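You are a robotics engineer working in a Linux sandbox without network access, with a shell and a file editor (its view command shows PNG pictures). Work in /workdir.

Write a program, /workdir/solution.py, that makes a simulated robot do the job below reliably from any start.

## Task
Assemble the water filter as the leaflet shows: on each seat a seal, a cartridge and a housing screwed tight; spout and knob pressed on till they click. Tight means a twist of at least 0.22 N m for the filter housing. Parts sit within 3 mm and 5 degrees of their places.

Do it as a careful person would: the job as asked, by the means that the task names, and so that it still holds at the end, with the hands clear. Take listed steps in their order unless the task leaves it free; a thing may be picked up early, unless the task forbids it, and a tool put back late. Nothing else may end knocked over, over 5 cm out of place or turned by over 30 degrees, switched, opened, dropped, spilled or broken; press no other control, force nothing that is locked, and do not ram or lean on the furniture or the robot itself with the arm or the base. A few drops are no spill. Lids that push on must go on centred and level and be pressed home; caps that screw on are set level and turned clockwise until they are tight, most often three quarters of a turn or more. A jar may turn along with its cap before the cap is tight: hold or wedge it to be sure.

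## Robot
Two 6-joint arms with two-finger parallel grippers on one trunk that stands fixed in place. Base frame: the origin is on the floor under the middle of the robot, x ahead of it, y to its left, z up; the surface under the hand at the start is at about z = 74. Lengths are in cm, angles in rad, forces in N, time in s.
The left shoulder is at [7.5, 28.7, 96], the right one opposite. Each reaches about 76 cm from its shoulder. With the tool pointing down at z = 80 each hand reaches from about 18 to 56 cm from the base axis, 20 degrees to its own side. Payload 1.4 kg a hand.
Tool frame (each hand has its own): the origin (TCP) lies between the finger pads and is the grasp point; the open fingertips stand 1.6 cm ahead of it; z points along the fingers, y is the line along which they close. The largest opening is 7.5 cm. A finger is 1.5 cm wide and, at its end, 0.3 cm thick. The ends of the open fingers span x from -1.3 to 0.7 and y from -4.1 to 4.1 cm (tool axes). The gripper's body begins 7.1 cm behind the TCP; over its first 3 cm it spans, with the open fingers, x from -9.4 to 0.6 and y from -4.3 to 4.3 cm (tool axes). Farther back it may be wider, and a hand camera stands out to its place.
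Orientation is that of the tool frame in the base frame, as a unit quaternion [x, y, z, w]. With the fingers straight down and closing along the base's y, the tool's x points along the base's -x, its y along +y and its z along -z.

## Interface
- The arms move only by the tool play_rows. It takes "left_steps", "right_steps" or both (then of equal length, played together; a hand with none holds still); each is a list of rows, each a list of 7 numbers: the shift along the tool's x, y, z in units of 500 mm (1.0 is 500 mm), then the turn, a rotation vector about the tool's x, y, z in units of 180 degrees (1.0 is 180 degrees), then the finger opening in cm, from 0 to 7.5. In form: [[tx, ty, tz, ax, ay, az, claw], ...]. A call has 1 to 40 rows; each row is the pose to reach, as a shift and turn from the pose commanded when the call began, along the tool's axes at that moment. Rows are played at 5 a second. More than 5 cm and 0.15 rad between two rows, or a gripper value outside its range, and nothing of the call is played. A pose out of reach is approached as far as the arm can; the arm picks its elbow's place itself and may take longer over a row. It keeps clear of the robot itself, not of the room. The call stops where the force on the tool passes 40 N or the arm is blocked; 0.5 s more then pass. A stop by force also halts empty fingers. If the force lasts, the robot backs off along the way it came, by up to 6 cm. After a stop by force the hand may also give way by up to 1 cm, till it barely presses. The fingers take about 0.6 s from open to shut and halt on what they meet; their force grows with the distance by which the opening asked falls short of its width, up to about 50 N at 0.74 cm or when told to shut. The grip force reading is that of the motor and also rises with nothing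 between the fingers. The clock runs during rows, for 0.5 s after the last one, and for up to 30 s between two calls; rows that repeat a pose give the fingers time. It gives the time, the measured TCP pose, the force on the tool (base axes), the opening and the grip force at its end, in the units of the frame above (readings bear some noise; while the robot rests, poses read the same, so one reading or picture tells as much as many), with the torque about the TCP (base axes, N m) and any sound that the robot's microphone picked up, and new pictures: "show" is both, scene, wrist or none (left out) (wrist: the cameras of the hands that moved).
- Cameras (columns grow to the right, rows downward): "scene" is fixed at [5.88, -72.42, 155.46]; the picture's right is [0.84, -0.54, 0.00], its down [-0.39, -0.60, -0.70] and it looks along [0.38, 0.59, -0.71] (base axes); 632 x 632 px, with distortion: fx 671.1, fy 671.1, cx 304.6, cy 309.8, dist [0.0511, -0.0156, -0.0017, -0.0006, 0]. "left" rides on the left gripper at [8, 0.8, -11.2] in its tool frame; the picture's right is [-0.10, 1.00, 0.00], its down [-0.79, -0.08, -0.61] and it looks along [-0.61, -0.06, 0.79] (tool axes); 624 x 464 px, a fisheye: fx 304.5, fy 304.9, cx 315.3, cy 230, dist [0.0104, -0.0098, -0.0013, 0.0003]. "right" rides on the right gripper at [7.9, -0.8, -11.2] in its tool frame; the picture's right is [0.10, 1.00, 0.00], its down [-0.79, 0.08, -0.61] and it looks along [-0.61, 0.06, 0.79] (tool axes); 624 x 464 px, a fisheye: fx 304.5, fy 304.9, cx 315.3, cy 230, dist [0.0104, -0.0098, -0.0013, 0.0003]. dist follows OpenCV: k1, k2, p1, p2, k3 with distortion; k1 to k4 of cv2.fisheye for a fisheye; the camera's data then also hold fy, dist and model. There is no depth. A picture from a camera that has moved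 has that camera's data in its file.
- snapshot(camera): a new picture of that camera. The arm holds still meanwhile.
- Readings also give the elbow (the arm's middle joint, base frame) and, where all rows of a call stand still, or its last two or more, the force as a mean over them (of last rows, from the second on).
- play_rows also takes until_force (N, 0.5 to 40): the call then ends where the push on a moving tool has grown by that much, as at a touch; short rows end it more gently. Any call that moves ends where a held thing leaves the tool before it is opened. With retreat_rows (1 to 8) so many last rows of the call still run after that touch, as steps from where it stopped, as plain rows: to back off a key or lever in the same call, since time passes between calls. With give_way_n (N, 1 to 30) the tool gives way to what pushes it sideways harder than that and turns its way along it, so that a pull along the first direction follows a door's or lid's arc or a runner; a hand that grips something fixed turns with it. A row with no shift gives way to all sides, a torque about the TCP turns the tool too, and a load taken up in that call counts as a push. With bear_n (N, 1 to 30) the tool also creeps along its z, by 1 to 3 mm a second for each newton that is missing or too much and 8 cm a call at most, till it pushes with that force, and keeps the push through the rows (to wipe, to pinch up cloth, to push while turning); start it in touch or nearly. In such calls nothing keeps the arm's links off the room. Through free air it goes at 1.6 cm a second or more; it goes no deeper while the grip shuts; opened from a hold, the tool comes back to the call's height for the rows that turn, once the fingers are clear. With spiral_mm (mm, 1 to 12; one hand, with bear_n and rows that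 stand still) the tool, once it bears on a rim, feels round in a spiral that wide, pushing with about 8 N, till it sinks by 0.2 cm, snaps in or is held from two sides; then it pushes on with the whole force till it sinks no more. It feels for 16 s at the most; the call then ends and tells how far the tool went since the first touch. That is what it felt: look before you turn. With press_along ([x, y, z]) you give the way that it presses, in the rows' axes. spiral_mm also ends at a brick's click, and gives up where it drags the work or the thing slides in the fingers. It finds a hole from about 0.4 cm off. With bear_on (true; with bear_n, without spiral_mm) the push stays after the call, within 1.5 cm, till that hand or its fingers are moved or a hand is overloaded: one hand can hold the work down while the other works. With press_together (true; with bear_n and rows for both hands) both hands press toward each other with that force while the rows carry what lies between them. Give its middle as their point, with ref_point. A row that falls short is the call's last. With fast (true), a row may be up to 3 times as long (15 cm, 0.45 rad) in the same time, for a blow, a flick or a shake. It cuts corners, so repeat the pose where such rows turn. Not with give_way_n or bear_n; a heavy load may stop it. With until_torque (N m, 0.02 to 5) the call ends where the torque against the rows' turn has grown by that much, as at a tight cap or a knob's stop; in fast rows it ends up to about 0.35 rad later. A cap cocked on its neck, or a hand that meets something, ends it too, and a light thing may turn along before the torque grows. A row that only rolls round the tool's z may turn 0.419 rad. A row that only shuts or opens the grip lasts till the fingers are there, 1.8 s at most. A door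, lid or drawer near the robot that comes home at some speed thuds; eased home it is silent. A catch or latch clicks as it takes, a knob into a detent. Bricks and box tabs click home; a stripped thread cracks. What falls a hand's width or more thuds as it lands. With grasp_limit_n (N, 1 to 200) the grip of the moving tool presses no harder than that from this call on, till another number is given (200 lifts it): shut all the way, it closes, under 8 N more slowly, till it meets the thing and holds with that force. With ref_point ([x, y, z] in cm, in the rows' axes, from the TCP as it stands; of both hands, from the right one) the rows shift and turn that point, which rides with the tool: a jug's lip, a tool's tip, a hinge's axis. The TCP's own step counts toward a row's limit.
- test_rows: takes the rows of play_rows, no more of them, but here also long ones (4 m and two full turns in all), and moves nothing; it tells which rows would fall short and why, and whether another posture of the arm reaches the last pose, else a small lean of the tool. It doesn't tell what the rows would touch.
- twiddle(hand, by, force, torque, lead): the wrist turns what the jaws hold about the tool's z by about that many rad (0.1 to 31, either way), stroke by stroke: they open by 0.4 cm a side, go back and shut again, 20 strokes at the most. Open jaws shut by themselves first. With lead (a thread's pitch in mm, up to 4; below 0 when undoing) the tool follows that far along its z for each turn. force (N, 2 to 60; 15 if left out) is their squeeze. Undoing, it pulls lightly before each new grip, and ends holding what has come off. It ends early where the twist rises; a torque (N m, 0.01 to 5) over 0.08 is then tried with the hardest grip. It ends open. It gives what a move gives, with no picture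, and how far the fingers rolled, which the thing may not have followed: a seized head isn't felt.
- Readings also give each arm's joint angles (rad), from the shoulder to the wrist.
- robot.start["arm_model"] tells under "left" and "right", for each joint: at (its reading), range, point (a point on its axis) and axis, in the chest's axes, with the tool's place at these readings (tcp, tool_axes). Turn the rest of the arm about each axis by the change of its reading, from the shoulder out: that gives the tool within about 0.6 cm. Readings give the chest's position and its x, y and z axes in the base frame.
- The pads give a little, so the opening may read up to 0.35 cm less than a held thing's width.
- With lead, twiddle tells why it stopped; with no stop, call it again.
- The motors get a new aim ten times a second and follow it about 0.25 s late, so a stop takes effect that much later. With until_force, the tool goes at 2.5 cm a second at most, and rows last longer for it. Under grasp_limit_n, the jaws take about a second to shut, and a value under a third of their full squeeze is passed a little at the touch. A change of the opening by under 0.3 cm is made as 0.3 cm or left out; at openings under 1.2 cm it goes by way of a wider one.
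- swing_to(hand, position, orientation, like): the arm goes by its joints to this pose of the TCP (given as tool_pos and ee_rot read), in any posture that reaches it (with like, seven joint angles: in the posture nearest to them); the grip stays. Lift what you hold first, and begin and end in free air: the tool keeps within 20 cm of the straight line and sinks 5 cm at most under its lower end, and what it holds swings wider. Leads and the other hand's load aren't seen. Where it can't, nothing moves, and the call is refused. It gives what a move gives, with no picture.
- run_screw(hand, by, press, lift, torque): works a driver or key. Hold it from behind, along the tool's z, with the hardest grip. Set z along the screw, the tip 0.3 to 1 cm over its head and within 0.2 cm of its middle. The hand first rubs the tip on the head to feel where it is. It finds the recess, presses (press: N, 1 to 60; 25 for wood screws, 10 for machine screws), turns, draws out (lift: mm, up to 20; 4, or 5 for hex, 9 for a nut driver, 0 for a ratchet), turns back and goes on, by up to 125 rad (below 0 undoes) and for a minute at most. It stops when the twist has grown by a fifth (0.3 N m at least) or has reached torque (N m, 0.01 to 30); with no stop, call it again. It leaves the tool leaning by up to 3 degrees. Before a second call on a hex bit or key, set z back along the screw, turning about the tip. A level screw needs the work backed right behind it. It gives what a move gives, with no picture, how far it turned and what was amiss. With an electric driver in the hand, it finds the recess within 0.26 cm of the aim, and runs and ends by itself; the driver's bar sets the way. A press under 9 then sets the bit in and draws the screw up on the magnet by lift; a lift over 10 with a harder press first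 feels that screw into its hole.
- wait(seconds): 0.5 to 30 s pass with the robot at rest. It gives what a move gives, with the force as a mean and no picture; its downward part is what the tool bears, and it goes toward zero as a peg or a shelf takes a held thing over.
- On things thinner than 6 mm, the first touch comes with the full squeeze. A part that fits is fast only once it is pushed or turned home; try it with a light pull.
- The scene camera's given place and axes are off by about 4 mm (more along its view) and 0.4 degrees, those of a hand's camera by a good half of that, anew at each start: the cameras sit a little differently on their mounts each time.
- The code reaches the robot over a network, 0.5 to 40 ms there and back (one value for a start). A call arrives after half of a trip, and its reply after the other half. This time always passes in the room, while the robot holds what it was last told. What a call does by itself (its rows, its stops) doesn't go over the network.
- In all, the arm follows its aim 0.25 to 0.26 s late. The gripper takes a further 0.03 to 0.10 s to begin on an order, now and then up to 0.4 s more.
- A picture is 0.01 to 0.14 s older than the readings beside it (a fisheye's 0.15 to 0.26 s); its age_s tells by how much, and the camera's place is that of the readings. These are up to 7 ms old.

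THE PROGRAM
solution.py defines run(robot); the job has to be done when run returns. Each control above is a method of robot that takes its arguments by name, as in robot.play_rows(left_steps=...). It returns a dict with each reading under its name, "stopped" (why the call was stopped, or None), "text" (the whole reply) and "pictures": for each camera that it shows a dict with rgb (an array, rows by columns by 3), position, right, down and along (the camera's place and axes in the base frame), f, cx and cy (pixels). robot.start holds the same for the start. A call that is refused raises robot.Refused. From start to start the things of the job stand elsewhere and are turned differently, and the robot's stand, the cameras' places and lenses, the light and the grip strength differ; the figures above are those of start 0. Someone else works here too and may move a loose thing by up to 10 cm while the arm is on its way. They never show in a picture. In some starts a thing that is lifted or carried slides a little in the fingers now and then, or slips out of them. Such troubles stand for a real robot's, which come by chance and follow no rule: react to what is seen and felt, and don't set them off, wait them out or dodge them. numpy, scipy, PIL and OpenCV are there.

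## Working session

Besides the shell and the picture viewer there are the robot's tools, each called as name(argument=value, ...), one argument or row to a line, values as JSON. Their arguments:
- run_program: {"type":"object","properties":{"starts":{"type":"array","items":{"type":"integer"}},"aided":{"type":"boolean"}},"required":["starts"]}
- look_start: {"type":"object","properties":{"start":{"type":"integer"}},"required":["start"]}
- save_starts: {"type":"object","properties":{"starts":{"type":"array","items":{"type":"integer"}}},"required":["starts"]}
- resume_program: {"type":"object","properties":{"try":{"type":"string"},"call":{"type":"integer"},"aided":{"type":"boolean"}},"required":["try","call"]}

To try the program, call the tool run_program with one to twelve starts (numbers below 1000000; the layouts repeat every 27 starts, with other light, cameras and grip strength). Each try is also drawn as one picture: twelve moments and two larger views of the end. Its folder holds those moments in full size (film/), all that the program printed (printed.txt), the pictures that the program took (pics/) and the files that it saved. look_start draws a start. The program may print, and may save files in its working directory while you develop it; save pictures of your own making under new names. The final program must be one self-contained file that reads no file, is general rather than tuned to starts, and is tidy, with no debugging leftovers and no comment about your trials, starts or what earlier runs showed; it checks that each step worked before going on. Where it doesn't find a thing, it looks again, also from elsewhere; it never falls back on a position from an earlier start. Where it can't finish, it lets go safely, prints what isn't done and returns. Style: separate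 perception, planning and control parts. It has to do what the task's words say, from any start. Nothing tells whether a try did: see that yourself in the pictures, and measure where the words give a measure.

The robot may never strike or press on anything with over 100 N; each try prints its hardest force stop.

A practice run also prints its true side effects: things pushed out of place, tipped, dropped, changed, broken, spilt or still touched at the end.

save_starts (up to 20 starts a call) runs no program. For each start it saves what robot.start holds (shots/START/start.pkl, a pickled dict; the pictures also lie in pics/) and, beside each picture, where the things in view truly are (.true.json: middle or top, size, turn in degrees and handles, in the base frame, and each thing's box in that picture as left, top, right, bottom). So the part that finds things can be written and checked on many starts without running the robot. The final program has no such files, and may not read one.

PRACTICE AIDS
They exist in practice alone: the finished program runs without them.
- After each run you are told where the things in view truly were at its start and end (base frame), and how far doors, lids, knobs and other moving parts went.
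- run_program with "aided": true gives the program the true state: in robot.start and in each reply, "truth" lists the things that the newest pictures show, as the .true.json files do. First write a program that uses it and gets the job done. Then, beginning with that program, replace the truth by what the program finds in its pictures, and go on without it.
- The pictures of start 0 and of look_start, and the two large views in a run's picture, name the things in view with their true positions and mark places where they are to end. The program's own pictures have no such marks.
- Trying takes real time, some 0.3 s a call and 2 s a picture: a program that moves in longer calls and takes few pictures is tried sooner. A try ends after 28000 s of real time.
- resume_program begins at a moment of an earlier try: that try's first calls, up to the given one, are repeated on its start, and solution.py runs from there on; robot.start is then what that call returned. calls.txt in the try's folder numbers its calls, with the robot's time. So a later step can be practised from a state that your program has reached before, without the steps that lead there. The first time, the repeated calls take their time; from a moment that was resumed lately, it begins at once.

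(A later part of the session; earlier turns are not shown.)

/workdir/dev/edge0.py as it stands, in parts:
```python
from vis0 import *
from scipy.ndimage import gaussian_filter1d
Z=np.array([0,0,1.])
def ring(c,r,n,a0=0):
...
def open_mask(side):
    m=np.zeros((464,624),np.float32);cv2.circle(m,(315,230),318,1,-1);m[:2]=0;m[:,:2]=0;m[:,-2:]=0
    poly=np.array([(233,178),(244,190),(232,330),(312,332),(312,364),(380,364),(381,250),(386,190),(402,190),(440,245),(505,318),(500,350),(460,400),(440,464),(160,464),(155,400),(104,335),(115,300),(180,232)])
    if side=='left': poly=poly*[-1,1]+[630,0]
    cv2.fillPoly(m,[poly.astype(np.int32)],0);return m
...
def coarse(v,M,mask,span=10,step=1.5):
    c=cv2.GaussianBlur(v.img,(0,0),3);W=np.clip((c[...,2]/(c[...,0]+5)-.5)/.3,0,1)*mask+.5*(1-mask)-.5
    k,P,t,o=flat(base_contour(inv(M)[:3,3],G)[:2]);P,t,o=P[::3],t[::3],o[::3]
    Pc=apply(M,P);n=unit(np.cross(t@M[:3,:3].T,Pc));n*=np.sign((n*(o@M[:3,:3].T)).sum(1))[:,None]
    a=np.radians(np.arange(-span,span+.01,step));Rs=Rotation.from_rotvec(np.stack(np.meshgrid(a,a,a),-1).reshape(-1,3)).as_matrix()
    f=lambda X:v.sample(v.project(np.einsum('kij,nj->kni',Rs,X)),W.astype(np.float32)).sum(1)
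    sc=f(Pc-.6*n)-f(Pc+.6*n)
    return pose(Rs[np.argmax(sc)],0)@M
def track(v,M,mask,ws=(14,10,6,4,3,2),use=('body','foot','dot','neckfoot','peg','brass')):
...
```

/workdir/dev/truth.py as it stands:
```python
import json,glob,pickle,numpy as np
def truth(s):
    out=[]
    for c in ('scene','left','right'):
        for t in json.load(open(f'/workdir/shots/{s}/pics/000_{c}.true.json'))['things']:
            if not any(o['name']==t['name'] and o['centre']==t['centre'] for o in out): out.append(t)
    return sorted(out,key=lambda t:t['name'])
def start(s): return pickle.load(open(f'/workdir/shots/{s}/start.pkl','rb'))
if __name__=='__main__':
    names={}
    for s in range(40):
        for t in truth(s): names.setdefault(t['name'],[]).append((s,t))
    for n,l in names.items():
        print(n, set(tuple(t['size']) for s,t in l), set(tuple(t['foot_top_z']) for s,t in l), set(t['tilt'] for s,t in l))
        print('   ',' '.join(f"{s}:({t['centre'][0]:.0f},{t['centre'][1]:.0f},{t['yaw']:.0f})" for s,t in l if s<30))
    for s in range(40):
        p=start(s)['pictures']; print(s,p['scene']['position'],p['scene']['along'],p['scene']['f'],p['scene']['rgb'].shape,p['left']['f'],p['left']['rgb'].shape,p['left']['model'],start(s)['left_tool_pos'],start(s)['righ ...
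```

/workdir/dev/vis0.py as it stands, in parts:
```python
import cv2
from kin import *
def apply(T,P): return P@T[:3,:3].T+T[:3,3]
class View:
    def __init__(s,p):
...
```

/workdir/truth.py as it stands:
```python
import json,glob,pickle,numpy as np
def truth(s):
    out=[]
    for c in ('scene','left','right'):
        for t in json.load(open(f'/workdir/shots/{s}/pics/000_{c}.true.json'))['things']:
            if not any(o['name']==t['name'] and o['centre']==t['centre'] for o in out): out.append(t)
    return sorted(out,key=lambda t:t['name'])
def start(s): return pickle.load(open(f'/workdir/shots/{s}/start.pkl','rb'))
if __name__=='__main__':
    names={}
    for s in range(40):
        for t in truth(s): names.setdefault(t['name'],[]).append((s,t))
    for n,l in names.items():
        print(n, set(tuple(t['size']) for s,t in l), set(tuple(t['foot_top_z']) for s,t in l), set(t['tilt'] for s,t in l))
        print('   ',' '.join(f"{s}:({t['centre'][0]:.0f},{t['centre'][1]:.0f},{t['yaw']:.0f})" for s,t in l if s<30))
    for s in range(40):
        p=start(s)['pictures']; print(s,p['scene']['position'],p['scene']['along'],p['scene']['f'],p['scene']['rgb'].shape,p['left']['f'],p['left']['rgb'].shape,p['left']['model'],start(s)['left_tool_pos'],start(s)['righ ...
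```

```bash
cd /workdir
mkdir -p src; cat > src/a_geometry.py <<'E'
"""Assembles the water filter: three seals, three cartridges, three housings, knob and spout.

The program has five parts: geometry, models (parts and arms), perception, planning and control,
followed by the task that ties them together. Lengths are in cm, angles in rad, forces in N.
"""
import itertools
from dataclasses import dataclass, field

import cv2
import numpy as np
from scipy.ndimage import gaussian_filter1d
from scipy.spatial.transform import Rotation

cv2.setNumThreads(1)

# ======================================================================================
# Geometry
# ======================================================================================

X, Y, Z = np.eye(3)
DOWN = np.diag([-1.0, 1.0, -1.0])
DEG = np.pi / 180


def norm(v):
    return np.linalg.norm(v, axis=-1)


def unit(v):
    v = np.asarray(v, float)
    return v / (norm(v)[..., None] + 1e-12)


def dot(a, b):
    return (a * b).sum(-1)


def wrap(angle):
    return (angle + np.pi) % (2 * np.pi) - np.pi


def rot(vector):
    return Rotation.from_rotvec(vector).as_matrix()


def rotvec(matrix):
    return Rotation.from_matrix(matrix).as_rotvec()


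def axis_rot(axis, angle):
    """Rotation matrices about coordinate axis 0, 1 or 2, for an array of angles."""
    c, s = np.cos(angle), np.sin(angle)
    i, j = (axis + 1) % 3, (axis + 2) % 3
    R = np.zeros(np.shape(angle) + (3, 3))
    R[..., axis, axis] = 1
    R[..., i, i], R[..., i, j], R[..., j, i], R[..., j, j] = c, -s, s, c
    return R


def rx(angle):
    return axis_rot(0, angle)


def ry(angle):
    return axis_rot(1, angle)


def rz(angle):
    return axis_rot(2, angle)


def turn_onto(a, b):
    """The shortest rotation that takes direction a to direction b."""
    axis = np.cross(a, b)
    if norm(axis) < 1e-9:
        return np.eye(3) if a @ b > 0 else rot(np.pi * unit(np.cross(a, [0.6, 0.8, 0.1])))
    return rot(unit(axis) * np.arctan2(norm(axis), a @ b))


def pose(R=np.eye(3), p=(0, 0, 0)):
    R, p = np.asarray(R, float), np.asarray(p, float)
    T = np.zeros(np.broadcast_shapes(R.shape[:-2], p.shape[:-1]) + (4, 4))
    T[..., :3, :3], T[..., :3, 3], T[..., 3, 3] = R, p, 1
    return T


def inv(T):
    R = np.swapaxes(T[..., :3, :3], -1, -2)
    return pose(R, -(R @ T[..., :3, 3:])[..., 0])


def apply(T, points):
    """Points (n x 3) moved by a pose, or by each of an array of poses."""
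    moved = np.asarray(points, float) @ np.swapaxes(T[..., :3, :3], -1, -2)
    return moved + (T[:3, 3] if T.ndim == 2 else T[..., None, :3, 3])


def shifted(T, shift):
    return pose(T[..., :3, :3], T[..., :3, 3] + shift)


def turned(T, R, centre):
    """The pose T after the rotation R about a fixed point."""
    return pose(R, centre - R @ centre) @ T


def gap(A, B):
    """Distance and angle between two poses."""
    return norm(A[:3, 3] - B[:3, 3]), norm(rotvec(A[:3, :3].T @ B[:3, :3]))


def between(A, B, steps):
    """Evenly spaced poses from A (left out) to B."""
    t = np.arange(1, steps + 1)[:, None] / steps
    turn = rot(t * rotvec(B[:3, :3] @ A[:3, :3].T))
    return pose(turn @ A[:3, :3], A[:3, 3] + t * (B[:3, 3] - A[:3, 3]))


def gauss_newton(residual, x, rounds=4):
    for _ in range(rounds):
        r = residual(x)
        J = np.array([(residual(x + 1e-5 * e) - r) / 1e-5 for e in np.eye(len(x))]).T
        x = x - np.linalg.lstsq(J, r, rcond=None)[0]
    return x
E
cat > src/b_arm.py <<'E'


# ======================================================================================
# Model of an arm
# ======================================================================================

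SIDES = ("left", "right")
JOINT_AXES = (2, 1, 1, 1, 0, 2)
STIFFNESS = np.array([80.0, 80, 80, 10, 10, 10])                 # N m / rad
DEAD_BAND = np.array([0.17, 0.45, 0.45, 0.3, 0.28, 0.28]) * DEG  # joint friction over stiffness
WRIST_TO_TCP = np.array([-4.4, 0, -16.63])


class Chain:
    """Closed-form kinematics. At zero the upper arm is upright, the forearm level, the tool down."""

    def __init__(self, origin, stretch=np.zeros(4)):
        self.origin = np.asarray(origin, float)
        self.shoulder, self.upper, self.fore, self.wrist = np.array([2, 26.4, 24.5, 7.4]) + stretch

    def frames(self, q):
        """The frames of the six links and of the tool."""
        q = np.asarray(q, float)
        links = (0 * X, self.shoulder * X, self.upper * Z, self.fore * X + 6 * Z, -self.wrist * Z, 0 * X)
        R, p, frames = np.eye(3), self.origin, []
        for j, link in enumerate(links):
            p = p + R @ link
            R = R @ axis_rot(JOINT_AXES[j], q[..., j])
            frames.append(pose(R, p))
        return frames + [pose(R @ DOWN, p + R @ WRIST_TO_TCP)]

    def tool(self, q):
        return self.frames(q)[-1]

    def joints(self, T):
        """Joint angles for tool poses, and the reach (cm) that is left over."""
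        R = T[..., :3, :3] @ DOWN
        w = T[..., :3, 3] - R @ WRIST_TO_TCP - self.origin
        pan = np.arctan2(w[..., 1], w[..., 0])
        R = rz(-pan) @ R
        pitch = np.arctan2(R[..., 0, 2], R[..., 2, 2])
        yaw = np.arcsin(np.clip(-R[..., 1, 2], -1, 1))
        roll = np.arctan2(R[..., 1, 0], R[..., 1, 1])
        x = np.hypot(w[..., 0], w[..., 1]) - self.shoulder + self.wrist * np.sin(pitch)
        z = w[..., 2] + self.wrist * np.cos(pitch)
        a, b, d = self.upper, np.hypot(self.fore, 6), np.hypot(x, z)
        bend = np.arccos(np.clip((d * d - a * a - b * b) / (2 * a * b), -1, 1))
        shoulder = np.arctan2(x, z) - np.arctan2(b * np.sin(bend), a + b * np.cos(bend))
        elbow = bend - np.arctan2(self.fore, 6)
        return np.stack([pan, shoulder, elbow, pitch - shoulder - elbow, yaw, roll], -1), a + b - d

    def jacobian(self, q, point):
        """Speed (m) of a point on the tool and turn of the tool, for each joint."""
        frames = self.frames(q)
        axes = np.array([frames[j][:3, JOINT_AXES[j]] for j in range(6)])
        levers = np.array([point - frames[j][:3, 3] for j in range(6)]) / 100
        return np.c_[np.cross(axes, levers), axes].T


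class ArmModel:
    """An arm as its motors read it and as it truly is; the difference is calibrated from pictures."""

    # joint offsets, sag of shoulder and wrist, place of the arm, link lengths, camera mount
    PRIOR = np.r_[np.zeros(6), 0.5 * DEG, 0.5 * DEG, np.zeros(13)]
    SPREAD = np.r_[np.array([2, 1.5, 1.5, 3, 3, 3, 0.4, 0.3]) * DEG, 1.0, 1.0, 0.3,
                   [0.12] * 4, [0.2 * DEG] * 3, [0.05] * 3]

    def __init__(self, start, side):
        used = [0, 1, 3, 4, 5, 6]
        self.side, self.used = side, used
        self.sign = np.array([-1.0, 1, 1, 1, 1, 1] if side == "left" else [1.0, 1, 1, 1, -1, -1])
        self.zero = np.array([0, 0, 1, 1, 1, 0]) * np.pi / 2
        limits = (np.array(start["arm_model"][side]["range"])[used] - self.zero[:, None]) * self.sign[:, None]
        self.low, self.high = limits.min(1), limits.max(1)
        self.nominal = Chain(np.array(start["arm_model"][side]["point"][0]) * [1, 1, 0] + start["chest position"])
        self.mount = inv(self.read_pose(start)) @ camera_pose(start["pictures"][side])
        self.sightings = []
        self.set_parameters(self.PRIOR)

    def set_parameters(self, x):
        self.parameters = x
        self.true = Chain(self.nominal.origin + x[8:11], x[11:15])

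    def error(self, q):
        """How far the true joint angles lie from the motors' readings."""
        x = self.parameters
        e = np.broadcast_to(x[:6], q.shape).copy()
        e[..., 1] += x[6] * np.sin(q[..., 1])
        e[..., 3] -= x[7] * np.sin(q[..., 1] + q[..., 2] + q[..., 3])
        return e

    def read_joints(self, reading):
        return (np.array(reading[self.side + "_joint angles"])[self.used] - self.zero) * self.sign

    def read_pose(self, reading):
        """The tool's pose as the motors have it."""
        return pose(self.nominal.tool(self.read_joints(reading))[:3, :3], reading[self.side + "_tool_pos"])

    def motor_state(self, reading):
        """Motor angles, refined by the tool's position, which is read more finely than they are."""
        q = self.read_joints(reading)
        T = self.nominal.tool(q)
        J = self.nominal.jacobian(q, T[:3, 3])[:3]
        miss = (np.array(reading[self.side + "_tool_pos"]) - T[:3, 3]) / 100
        return q + J.T @ np.linalg.solve(J @ J.T + 0.02 * np.eye(3), miss)

    def frames(self, q):
        return self.true.frames(q + self.error(q))

    def tool(self, q):
        return self.frames(q)[-1]

    def solve(self, T):
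        """Motor angles that truly bring the tool to T, and their margin to the arm's limits (rad)."""
        q, spare = self.true.joints(T)
        q = q - self.error(q)
        margin = np.minimum(q - self.low, self.high - q).min(-1)
        return q, np.minimum(margin, spare / 6)

    def camera(self, q):
        x = self.parameters
        return self.tool(q) @ self.mount @ pose(rot(x[15:18]), x[18:21])

    def calibrate(self):
        """Fits the arm's errors to all camera poses that were measured against the filter base."""
        q = np.array([s[0] for s in self.sightings])
        seen = np.array([s[1] for s in self.sightings])
        weight = np.array([s[2] for s in self.sightings])

        def residual(x):
            self.set_parameters(x)
            D = inv(self.camera(q)) @ seen
            e = (weight @ np.c_[rotvec(D[:, :3, :3]), D[:, :3, 3]][..., None])[..., 0]
            e = e / (1 + (norm(e)[:, None] / 6) ** 2) ** 0.25
            return np.r_[e.ravel(), (x - self.PRIOR) / self.SPREAD]

        self.set_parameters(gauss_newton(residual, self.parameters, 3))


def camera_pose(picture):
    u, _, v = np.linalg.svd(np.c_[picture["right"], picture["down"], picture["along"]])
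    return pose(u @ v, picture["position"])
E
cat > dev/xlib.py <<'E'
import pickle,time,sys
np.set_printoptions(precision=2,suppress=True,linewidth=200)
LOG=[];OUT=open('out.txt','w')
def say(*a): print(*a,file=OUT,flush=True)
class Hand:
    def __init__(s,robot,side):
        s.robot=robot;s.side=side;s.m=ArmModel(robot.start,side);s.r=robot.start;s.aim=s.m.motor_state(s.r);s.open=robot.start[side+'_opening'] if robot.start['time'] else 7.5;s.open=min(s.open,7.5)
    @property
    def q(s): return s.m.motor_state(s.r)
    @property
    def T(s): return s.m.tool(s.q)
    def note(s,r,tag,n=0):
        s.r=r;k=s.side
        say(len(LOG)+1,tag,k[0],'t%.1f'%r['time'],n,'p',s.T[:3,3],'dq',np.degrees(s.q-s.aim),'dp',s.T[:3,3]-s.m.tool(s.aim)[:3,3],'F',r.get(k+'_mean force',r[k+'_contact_force']),r[k+'_ft_torque'],'o',r[k+'_opening'],r[k+'_grip_force'],r['stopped'] or '',[(x,r[x]) for x in r if 'sound' in x or 'heard' in x] or '')
        extra=[l for l in r['text'].split('\n') if not l.startswith(('left','right','chest','time','pictures'))]
        if extra: say('   ',extra)
        LOG.append(dict(side=k,tag=tag,aim=s.aim.copy(),r={x:r[x] for x in r if x!='pictures'},par=s.m.parameters,pics={c:{x:y for x,y in p.items() if x!='rgb'} for c,p in (r.get('pictures') or {}).items()}))
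        for c,p in (r.get('pictures') or {}).items(): cv2.imwrite('c%03d_%s.png'%(len(LOG),c),p['rgb'][:,:,::-1])
    def play(s,qs,opens=None,tag='',**kw):
        qs=np.array(qs)
        for i in range(0,len(qs),40):
            D=inv(s.m.nominal.tool(s.aim))@s.m.nominal.tool(qs[i:i+40])
            o=np.broadcast_to(s.open if opens is None else opens,len(qs))[i:i+40]
            k=dict(kw)
            if i+40<len(qs): k.pop('show',None)
            r=s.robot.play_rows(**{s.side+'_steps':np.c_[D[:,:3,3]/50,rotvec(D[:,:3,:3])/np.pi,o].tolist()},**k)
            s.aim=qs[i:i+40][-1].copy();s.open=float(o[-1]);s.note(r,tag,len(D))
            if r['stopped']: s.aim=s.q;break
        return r
    def jpath(s,q1,step=3.5,ang=.12,q0=None):
        q0=s.aim if q0 is None else q0
        for n in range(1,300):
            qs=q0+(q1-q0)*np.arange(n+1)[:,None]/n;T=s.m.nominal.tool(qs);D=inv(T[:-1])@T[1:]
            if norm(D[:,:3,3]).max()<step and norm(rotvec(D[:,:3,:3])).max()<ang: return list(qs[1:])
    def ik(s,T):
        q,m=s.m.solve(T)
        if np.min(m)<0: say('UNREACHABLE',T[...,:3,3],m,q)
        return q
    def lpath(s,T,step=2,ang=.1):
        A=s.m.tool(s.aim);d,a=gap(A,T);return list(s.ik(between(A,T,int(max(d/step,a/ang))+1)))
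    def go(s,T,hold=1,**kw):
        P=s.jpath(s.ik(T));return s.play(P+[P[-1]]*hold,**kw)
    def line(s,T,step=2,hold=1,**kw):
        P=s.lpath(T,step);return s.play(P+[P[-1]]*hold,**kw)
    def grip(s,o,**kw): return s.play([s.aim]*2,o,**kw)
    def view(s,target,dist,elev,az,up=0.2,roll=0):
        d=rz(az*DEG)@np.array([np.cos(elev*DEG),0,-np.sin(elev*DEG)]);right=rz(az*DEG)@Y
        return pose(np.c_[right,np.cross(d,right),d]@rz(roll*DEG)@rx(-up),np.array(target)-dist*d)@inv(s.m.mount)
    def force(s,F,M=(0,0,0),point=None,q=None):
        q=s.q if q is None else q
        return s.m.nominal.jacobian(q,s.m.nominal.tool(q)[:3,3]+(0 if point is None else point-s.m.tool(q)[:3,3])).T@np.r_[F,M]/STIFFNESS
def dump(): pickle.dump(LOG,open('log.pkl','wb'))
def thing(r,name): return [t for t in r['truth'] if name in t['name']]
GP=np.array([[0,4,1.6],[0,-4,1.6],[10,2,-11],[10,-2,-11],[8,0,-9],[-9.4,6,-6],[-9.4,-6,-6],[0,6,-6],[0,-6,-6],[-9,0,-17],[0,0,-17]])
def safe(T,bx):
    P=apply(T,GP);return P[...,2].min()>84 and P[...,0].max()<bx+14 and P[...,0].min()>19
def calibrate(a,B,n=5):
    sg=1 if a.side=='right' else -1;c=B[:3,3]+3*Z;rng=np.random.default_rng(2);k=0;mask=open_mask(a.side)
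    while k<n:
        T=a.view(c+[0,rng.uniform(-5,5),0],rng.uniform(22,32),rng.uniform(25,80),sg*[20,90,20,-20,50,0][k]+rng.uniform(-25,25),rng.uniform(.25,.5),rng.uniform(-20,20))
        q,m=a.m.solve(T)
        if m<.08 or not safe(T,c[0]) or not safe(a.m.tool(np.array(a.jpath(q)[-8:])),c[0]+2): continue
        r=a.go(T,hold=2,show='wrist',tag='cal');k+=1
        v=View(r['pictures'][a.side]);M=inv(a.m.camera(a.q))@B
        M,nn,fr,H=track(v,coarse(v,M,mask) if k<3 else M,mask)
        W=np.linalg.cholesky(np.linalg.inv(np.linalg.inv(H)*1.+np.diag([.002]*3+[.06]*3)**2)).T
        if fr>.7: a.m.sightings.append((a.q,B@inv(M),W));a.m.calibrate()
        say('  fit',nn,fr,np.degrees(a.m.parameters[:8]),a.m.parameters[8:15],a.m.parameters[18:])
def true_base(robot):
    b=thing(robot.start,'base')[0];return pose(rz(b['yaw']*DEG),b['centre'][:2]+[74.2])@pose(p=[1,0,0])
E
cat > dev/x3.py <<'E'
def dither(a,q,amp,n,hold=2,**kw):
    return a.play([q+DEAD_BAND*amp*(1-i/n)*(-1)**i for i in range(n)]+[q]*hold,**kw)
def run(robot):
    B=true_base(robot);L=Hand(robot,'left');R=Hand(robot,'right')
    R.go(pose(DOWN,[25,-45,98]));calibrate(L,B)
    T=pose(DOWN,[38,14,90]);L.go(T)
    for o in (7.5,5.6,3.5,1.5,0):
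        L.play([L.aim]*4,o,show='wrist',tag='open')
    for T in (pose(DOWN,[38,14,82]),pose(rz(-.5)@ry(-.8)@DOWN,[55,20,88])):
        L.go(T);q=L.aim.copy()
        for amp,n,rep in ((2,6,1),(3,8,1),(4,10,1),(2,4,2),(2.5,6,2),(1.6,8,2)):
            for sg in (1,-1):
                L.play([q+sg*np.array([1,1,-1,1,1,1])*.015]*2+[q+DEAD_BAND*amp*(1-i/n)*(-1)**i*sg for i in range(n) for _ in range(rep)]+[q]*2,tag='dither %s'%((amp,n,rep,sg),))
    for R0 in (DOWN,rz(-.5)@ry(-.7)@DOWN):
        L.go(pose(R0,[42,17,86]));L.line(pose(R0,[42,17,78]))
        L.line(pose(R0,[42,17,71]),step=.4,until_force=5,tag='touch')
        q=L.q
        L.play([L.aim]*3,tag='zero')
        for f in (5,10,20,30,10,0):
            P=L.jpath(q+L.force([0,0,-f],q=q),2,.08);L.play(P+[P[-1]]*3,tag='ff %d'%f)
        L.line(pose(R0,[42,17,82]),hold=3,tag='up');dither(L,L.aim,3,8,tag='d')
    L.go(pose(DOWN,[25,45,98]))
    R.go(pose(DOWN,[38,-14,90]))
    for o in (7.5,5.6,3.5,1.5,0):
        R.play([R.aim]*4,o,show='wrist',tag='open')
    dump()
E
python3 - <<'E'
import re
v=open('/workdir/dev/vis0.py').read().replace('from kin import *','').replace("def apply(T,P): return P@T[:3,:3].T+T[:3,3]\n","")
e=open('/workdir/dev/edge0.py').read().replace('from vis0 import *','').replace('Z=np.array([0,0,1.])','')
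open('/workdir/dev/xvis.py','w').write(v+e)
E
cat src/a_geometry.py src/b_arm.py dev/xvis.py dev/xlib.py dev/x3.py > solution.py
cat > dev/fake.py <<'E'
# kinematic stand-in, only to catch slips of the pen before a real try
import sys,os,numpy as np
sys.path.insert(0,'/workdir/dev')
from truth import start,truth
os.makedirs('/tmp/fake',exist_ok=True);os.chdir('/tmp/fake')
ns={};exec(compile(open('/workdir/solution.py').read(),'solution.py','exec'),ns)
class Robot:
    class Refused(Exception): pass
    def __init__(s,n):
        s.start=start(n);s.start['truth']=truth(n);s.m={k:ns['ArmModel'](s.start,k) for k in ('left','right')};s.T={k:s.m[k].read_pose(s.start) for k in s.m};s.r=dict(s.start);s.t=0;s.calls=0
    def play_rows(s,**kw):
        r=dict(s.r);s.calls+=1
        for k in s.m:
            if k+'_steps' in kw:
                rows=np.array(kw[k+'_steps']);assert 1<=len(rows)<=40 and 0<=rows[:,6].min() and rows[:,6].max()<=7.5
                D=ns['pose'](ns['rot'](rows[:,3:6]*np.pi),rows[:,:3]*50);P=np.concatenate([np.eye(4)[None],D]);E=ns['inv'](P[:-1])@P[1:]
                assert ns['norm'](E[:,:3,3]).max()<5 and ns['norm'](ns['rotvec'](E[:,:3,:3])).max()<.15
                s.T[k]=s.T[k]@D[-1];m=s.m[k];q=m.nominal.joints(s.T[k])[0];a=np.zeros(7);a[m.used]=q*m.sign+m.zero
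                r[k+'_joint angles']=list(a);r[k+'_tool_pos']=list(s.T[k][:3,3]);r[k+'_opening']=rows[-1,6];s.t+=.2*len(rows)+.5
        r['time']=s.t;s.r=r;return r
R=Robot(int(sys.argv[1]));ns['run'](R);print('fake ok',R.t,R.calls)
E
python3 dev/fake.py 21; grep -c UNREACH /tmp/fake/out.txt
```

```text
0Traceback (most recent call last):
  File "/workdir/dev/fake.py", line 21, in <module>
    R=Robot(int(sys.argv[1]));ns['run'](R);print('fake ok',R.t,R.calls)
                              ~~~~~~~~~^^^
  File "solution.py", line 469, in run
    L.play([q+sg*np.array([1,1,-1,1,1,1])*.015]*2+[q+DEAD_BAND*amp*(1-i/n)*(-1)**i*sg for i in range(n) for _ in range(rep)]+[q]*2,tag='dither %s'%((amp,n,rep,sg),))
    ~~~~~~^^^^^^^^^^^^^^^^^^^^^^^^^^^^^^^^^^^^^^^^^^^^^^^^^^^^^^^^^^^^^^^^^^^^^^^^^^^^^^^^^^^^^^^^^^^^^^^^^^^^^^^^^^^^^^^^^^^^^^^^^^^^^^^^^^^^^^^^^^^^^^^^^^^^^^^^^^^
  File "solution.py", line 412, in play
    r=s.robot.play_rows(**{s.side+'_steps':np.c_[D[:,:3,3]/50,rotvec(D[:,:3,:3])/np.pi,o].tolist()},**k)
  File "/workdir/dev/fake.py", line 17, in play_rows
    assert ns['norm'](E[:,:3,3]).max()<5 and ns['norm'](ns['rotvec'](E[:,:3,:3])).max()<.15
           ^^^^^^^^^^^^^^^^^^^^^^^^^^^^^^^^^^^^^^^^^^^^^^^^^^^^^^^^^^^^^^^^^^^^^^^^^^^^^^^^
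AssertionError
```

```bash
cd /workdir && ls && ls dev src runs && wc -l src/* dev/*.py
```

```text
dev
kin0.py
mont.py
pics
runs
shots
solution.py
src
start0
truth.py
v
dev:
ba0.py
ba1.py
cal1.pkl
cal1.py
cal2.py
cal3.py
ctl0.py
edge0.py
fake.py
fr1.py
gv.py
io0.py
kin.py
mont.py
st1.py
truth.py
vis0.py
x1.py
x2.py
x3.py
xlib.py
xvis.py

runs:
003_start21
004_start21
005_start16
005_start2
005_start6

src:
a_geometry.py
b_arm.py
  124 src/a_geometry.py
  142 src/b_arm.py
   45 dev/ba0.py
   32 dev/ba1.py
   18 dev/cal1.py
   37 dev/cal2.py
   30 dev/cal3.py
   51 dev/ctl0.py
   94 dev/edge0.py
   21 dev/fake.py
   16 dev/fr1.py
   15 dev/gv.py
    5 dev/io0.py
   46 dev/kin.py
   17 dev/mont.py
   20 dev/st1.py
   17 dev/truth.py
   27 dev/vis0.py
   28 dev/x1.py
   23 dev/x2.py
   26 dev/x3.py
   70 dev/xlib.py
  120 dev/xvis.py
 1024 total
```

```bash
cd /workdir && cat src/a_geometry.py src/b_arm.py
```

```text
"""Assembles the water filter: three seals, three cartridges, three housings, knob and spout.

The program has five parts: geometry, models (parts and arms), perception, planning and control,
followed by the task that ties them together. Lengths are in cm, angles in rad, forces in N.
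"""
import itertools
from dataclasses import dataclass, field

import cv2
import numpy as np
from scipy.ndimage import gaussian_filter1d
from scipy.spatial.transform import Rotation

cv2.setNumThreads(1)

# ======================================================================================
# Geometry
# ======================================================================================

X, Y, Z = np.eye(3)
DOWN = np.diag([-1.0, 1.0, -1.0])
DEG = np.pi / 180


def norm(v):
    return np.linalg.norm(v, axis=-1)


def unit(v):
    v = np.asarray(v, float)
    return v / (norm(v)[..., None] + 1e-12)


def dot(a, b):
    return (a * b).sum(-1)


def wrap(angle):
    return (angle + np.pi) % (2 * np.pi) - np.pi


def rot(vector):
    return Rotation.from_rotvec(vector).as_matrix()


def rotvec(matrix):
    return Rotation.from_matrix(matrix).as_rotvec()


def axis_rot(axis, angle):
    """Rotation matrices about coordinate axis 0, 1 or 2, for an array of angles."""
    c, s = np.cos(angle), np.sin(angle)
    i, j = (axis + 1) % 3, (axis + 2) % 3
    R = np.zeros(np.shape(angle) + (3, 3))
    R[..., axis, axis] = 1
    R[..., i, i], R[..., i, j], R[..., j, i], R[..., j, j] = c, -s, s, c
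    return R


def rx(angle):
    return axis_rot(0, angle)


def ry(angle):
    return axis_rot(1, angle)


def rz(angle):
    return axis_rot(2, angle)


def turn_onto(a, b):
    """The shortest rotation that takes direction a to direction b."""
    axis = np.cross(a, b)
    if norm(axis) < 1e-9:
        return np.eye(3) if a @ b > 0 else rot(np.pi * unit(np.cross(a, [0.6, 0.8, 0.1])))
    return rot(unit(axis) * np.arctan2(norm(axis), a @ b))


def pose(R=np.eye(3), p=(0, 0, 0)):
    R, p = np.asarray(R, float), np.asarray(p, float)
    T = np.zeros(np.broadcast_shapes(R.shape[:-2], p.shape[:-1]) + (4, 4))
    T[..., :3, :3], T[..., :3, 3], T[..., 3, 3] = R, p, 1
    return T


def inv(T):
    R = np.swapaxes(T[..., :3, :3], -1, -2)
    return pose(R, -(R @ T[..., :3, 3:])[..., 0])


def apply(T, points):
    """Points (n x 3) moved by a pose, or by each of an array of poses."""
    moved = np.asarray(points, float) @ np.swapaxes(T[..., :3, :3], -1, -2)
    return moved + (T[:3, 3] if T.ndim == 2 else T[..., None, :3, 3])


def shifted(T, shift):
    return pose(T[..., :3, :3], T[..., :3, 3] + shift)


def turned(T, R, centre):
    """The pose T after the rotation R about a fixed point."""
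    return pose(R, centre - R @ centre) @ T


def gap(A, B):
    """Distance and angle between two poses."""
    return norm(A[:3, 3] - B[:3, 3]), norm(rotvec(A[:3, :3].T @ B[:3, :3]))


def between(A, B, steps):
    """Evenly spaced poses from A (left out) to B."""
    t = np.arange(1, steps + 1)[:, None] / steps
    turn = rot(t * rotvec(B[:3, :3] @ A[:3, :3].T))
    return pose(turn @ A[:3, :3], A[:3, 3] + t * (B[:3, 3] - A[:3, 3]))


def gauss_newton(residual, x, rounds=4):
    for _ in range(rounds):
        r = residual(x)
        J = np.array([(residual(x + 1e-5 * e) - r) / 1e-5 for e in np.eye(len(x))]).T
        x = x - np.linalg.lstsq(J, r, rcond=None)[0]
    return x


# ======================================================================================
# Model of an arm
# ======================================================================================

SIDES = ("left", "right")
JOINT_AXES = (2, 1, 1, 1, 0, 2)
STIFFNESS = np.array([80.0, 80, 80, 10, 10, 10])                 # N m / rad
DEAD_BAND = np.array([0.17, 0.45, 0.45, 0.3, 0.28, 0.28]) * DEG  # joint friction over stiffness
WRIST_TO_TCP = np.array([-4.4, 0, -16.63])


class Chain:
    """Closed-form kinematics. At zero the upper arm is upright, the forearm level, the tool down."""

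    def __init__(self, origin, stretch=np.zeros(4)):
        self.origin = np.asarray(origin, float)
        self.shoulder, self.upper, self.fore, self.wrist = np.array([2, 26.4, 24.5, 7.4]) + stretch

    def frames(self, q):
        """The frames of the six links and of the tool."""
        q = np.asarray(q, float)
        links = (0 * X, self.shoulder * X, self.upper * Z, self.fore * X + 6 * Z, -self.wrist * Z, 0 * X)
        R, p, frames = np.eye(3), self.origin, []
        for j, link in enumerate(links):
            p = p + R @ link
            R = R @ axis_rot(JOINT_AXES[j], q[..., j])
            frames.append(pose(R, p))
        return frames + [pose(R @ DOWN, p + R @ WRIST_TO_TCP)]

    def tool(self, q):
        return self.frames(q)[-1]

    def joints(self, T):
        """Joint angles for tool poses, and the reach (cm) that is left over."""
        R = T[..., :3, :3] @ DOWN
        w = T[..., :3, 3] - R @ WRIST_TO_TCP - self.origin
        pan = np.arctan2(w[..., 1], w[..., 0])
        R = rz(-pan) @ R
        pitch = np.arctan2(R[..., 0, 2], R[..., 2, 2])
        yaw = np.arcsin(np.clip(-R[..., 1, 2], -1, 1))
        roll = np.arctan2(R[..., 1, 0], R[..., 1, 1])
        x = np.hypot(w[..., 0], w[..., 1]) - self.shoulder + self.wrist * np.sin(pitch)
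        z = w[..., 2] + self.wrist * np.cos(pitch)
        a, b, d = self.upper, np.hypot(self.fore, 6), np.hypot(x, z)
        bend = np.arccos(np.clip((d * d - a * a - b * b) / (2 * a * b), -1, 1))
        shoulder = np.arctan2(x, z) - np.arctan2(b * np.sin(bend), a + b * np.cos(bend))
        elbow = bend - np.arctan2(self.fore, 6)
        return np.stack([pan, shoulder, elbow, pitch - shoulder - elbow, yaw, roll], -1), a + b - d

    def jacobian(self, q, point):
        """Speed (m) of a point on the tool and turn of the tool, for each joint."""
        frames = self.frames(q)
        axes = np.array([frames[j][:3, JOINT_AXES[j]] for j in range(6)])
        levers = np.array([point - frames[j][:3, 3] for j in range(6)]) / 100
        return np.c_[np.cross(axes, levers), axes].T


class ArmModel:
    """An arm as its motors read it and as it truly is; the difference is calibrated from pictures."""

    # joint offsets, sag of shoulder and wrist, place of the arm, link lengths, camera mount
    PRIOR = np.r_[np.zeros(6), 0.5 * DEG, 0.5 * DEG, np.zeros(13)]
    SPREAD = np.r_[np.array([2, 1.5, 1.5, 3, 3, 3, 0.4, 0.3]) * DEG, 1.0, 1.0, 0.3,
                   [0.12] * 4, [0.2 * DEG] * 3, [0.05] * 3]

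    def __init__(self, start, side):
        used = [0, 1, 3, 4, 5, 6]
        self.side, self.used = side, used
        self.sign = np.array([-1.0, 1, 1, 1, 1, 1] if side == "left" else [1.0, 1, 1, 1, -1, -1])
        self.zero = np.array([0, 0, 1, 1, 1, 0]) * np.pi / 2
        limits = (np.array(start["arm_model"][side]["range"])[used] - self.zero[:, None]) * self.sign[:, None]
        self.low, self.high = limits.min(1), limits.max(1)
        self.nominal = Chain(np.array(start["arm_model"][side]["point"][0]) * [1, 1, 0] + start["chest position"])
        self.mount = inv(self.read_pose(start)) @ camera_pose(start["pictures"][side])
        self.sightings = []
        self.set_parameters(self.PRIOR)

    def set_parameters(self, x):
        self.parameters = x
        self.true = Chain(self.nominal.origin + x[8:11], x[11:15])

    def error(self, q):
        """How far the true joint angles lie from the motors' readings."""
        x = self.parameters
        e = np.broadcast_to(x[:6], q.shape).copy()
        e[..., 1] += x[6] * np.sin(q[..., 1])
        e[..., 3] -= x[7] * np.sin(q[..., 1] + q[..., 2] + q[..., 3])
        return e

    def read_joints(self, reading):
        return (np.array(reading[self.side + "_joint angles"])[self.used] - self.zero) * self.sign

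    def read_pose(self, reading):
        """The tool's pose as the motors have it."""
        return pose(self.nominal.tool(self.read_joints(reading))[:3, :3], reading[self.side + "_tool_pos"])

    def motor_state(self, reading):
        """Motor angles, refined by the tool's position, which is read more finely than they are."""
        q = self.read_joints(reading)
        T = self.nominal.tool(q)
        J = self.nominal.jacobian(q, T[:3, 3])[:3]
        miss = (np.array(reading[self.side + "_tool_pos"]) - T[:3, 3]) / 100
        return q + J.T @ np.linalg.solve(J @ J.T + 0.02 * np.eye(3), miss)

    def frames(self, q):
        return self.true.frames(q + self.error(q))

    def tool(self, q):
        return self.frames(q)[-1]

    def solve(self, T):
        """Motor angles that truly bring the tool to T, and their margin to the arm's limits (rad)."""
        q, spare = self.true.joints(T)
        q = q - self.error(q)
        margin = np.minimum(q - self.low, self.high - q).min(-1)
        return q, np.minimum(margin, spare / 6)

    def camera(self, q):
        x = self.parameters
        return self.tool(q) @ self.mount @ pose(rot(x[15:18]), x[18:21])

    def calibrate(self):
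        """Fits the arm's errors to all camera poses that were measured against the filter base."""
        q = np.array([s[0] for s in self.sightings])
        seen = np.array([s[1] for s in self.sightings])
        weight = np.array([s[2] for s in self.sightings])

        def residual(x):
            self.set_parameters(x)
            D = inv(self.camera(q)) @ seen
            e = (weight @ np.c_[rotvec(D[:, :3, :3]), D[:, :3, 3]][..., None])[..., 0]
            e = e / (1 + (norm(e)[:, None] / 6) ** 2) ** 0.25
            return np.r_[e.ravel(), (x - self.PRIOR) / self.SPREAD]

        self.set_parameters(gauss_newton(residual, self.parameters, 3))


def camera_pose(picture):
    u, _, v = np.linalg.svd(np.c_[picture["right"], picture["down"], picture["along"]])
    return pose(u @ v, picture["position"])
```

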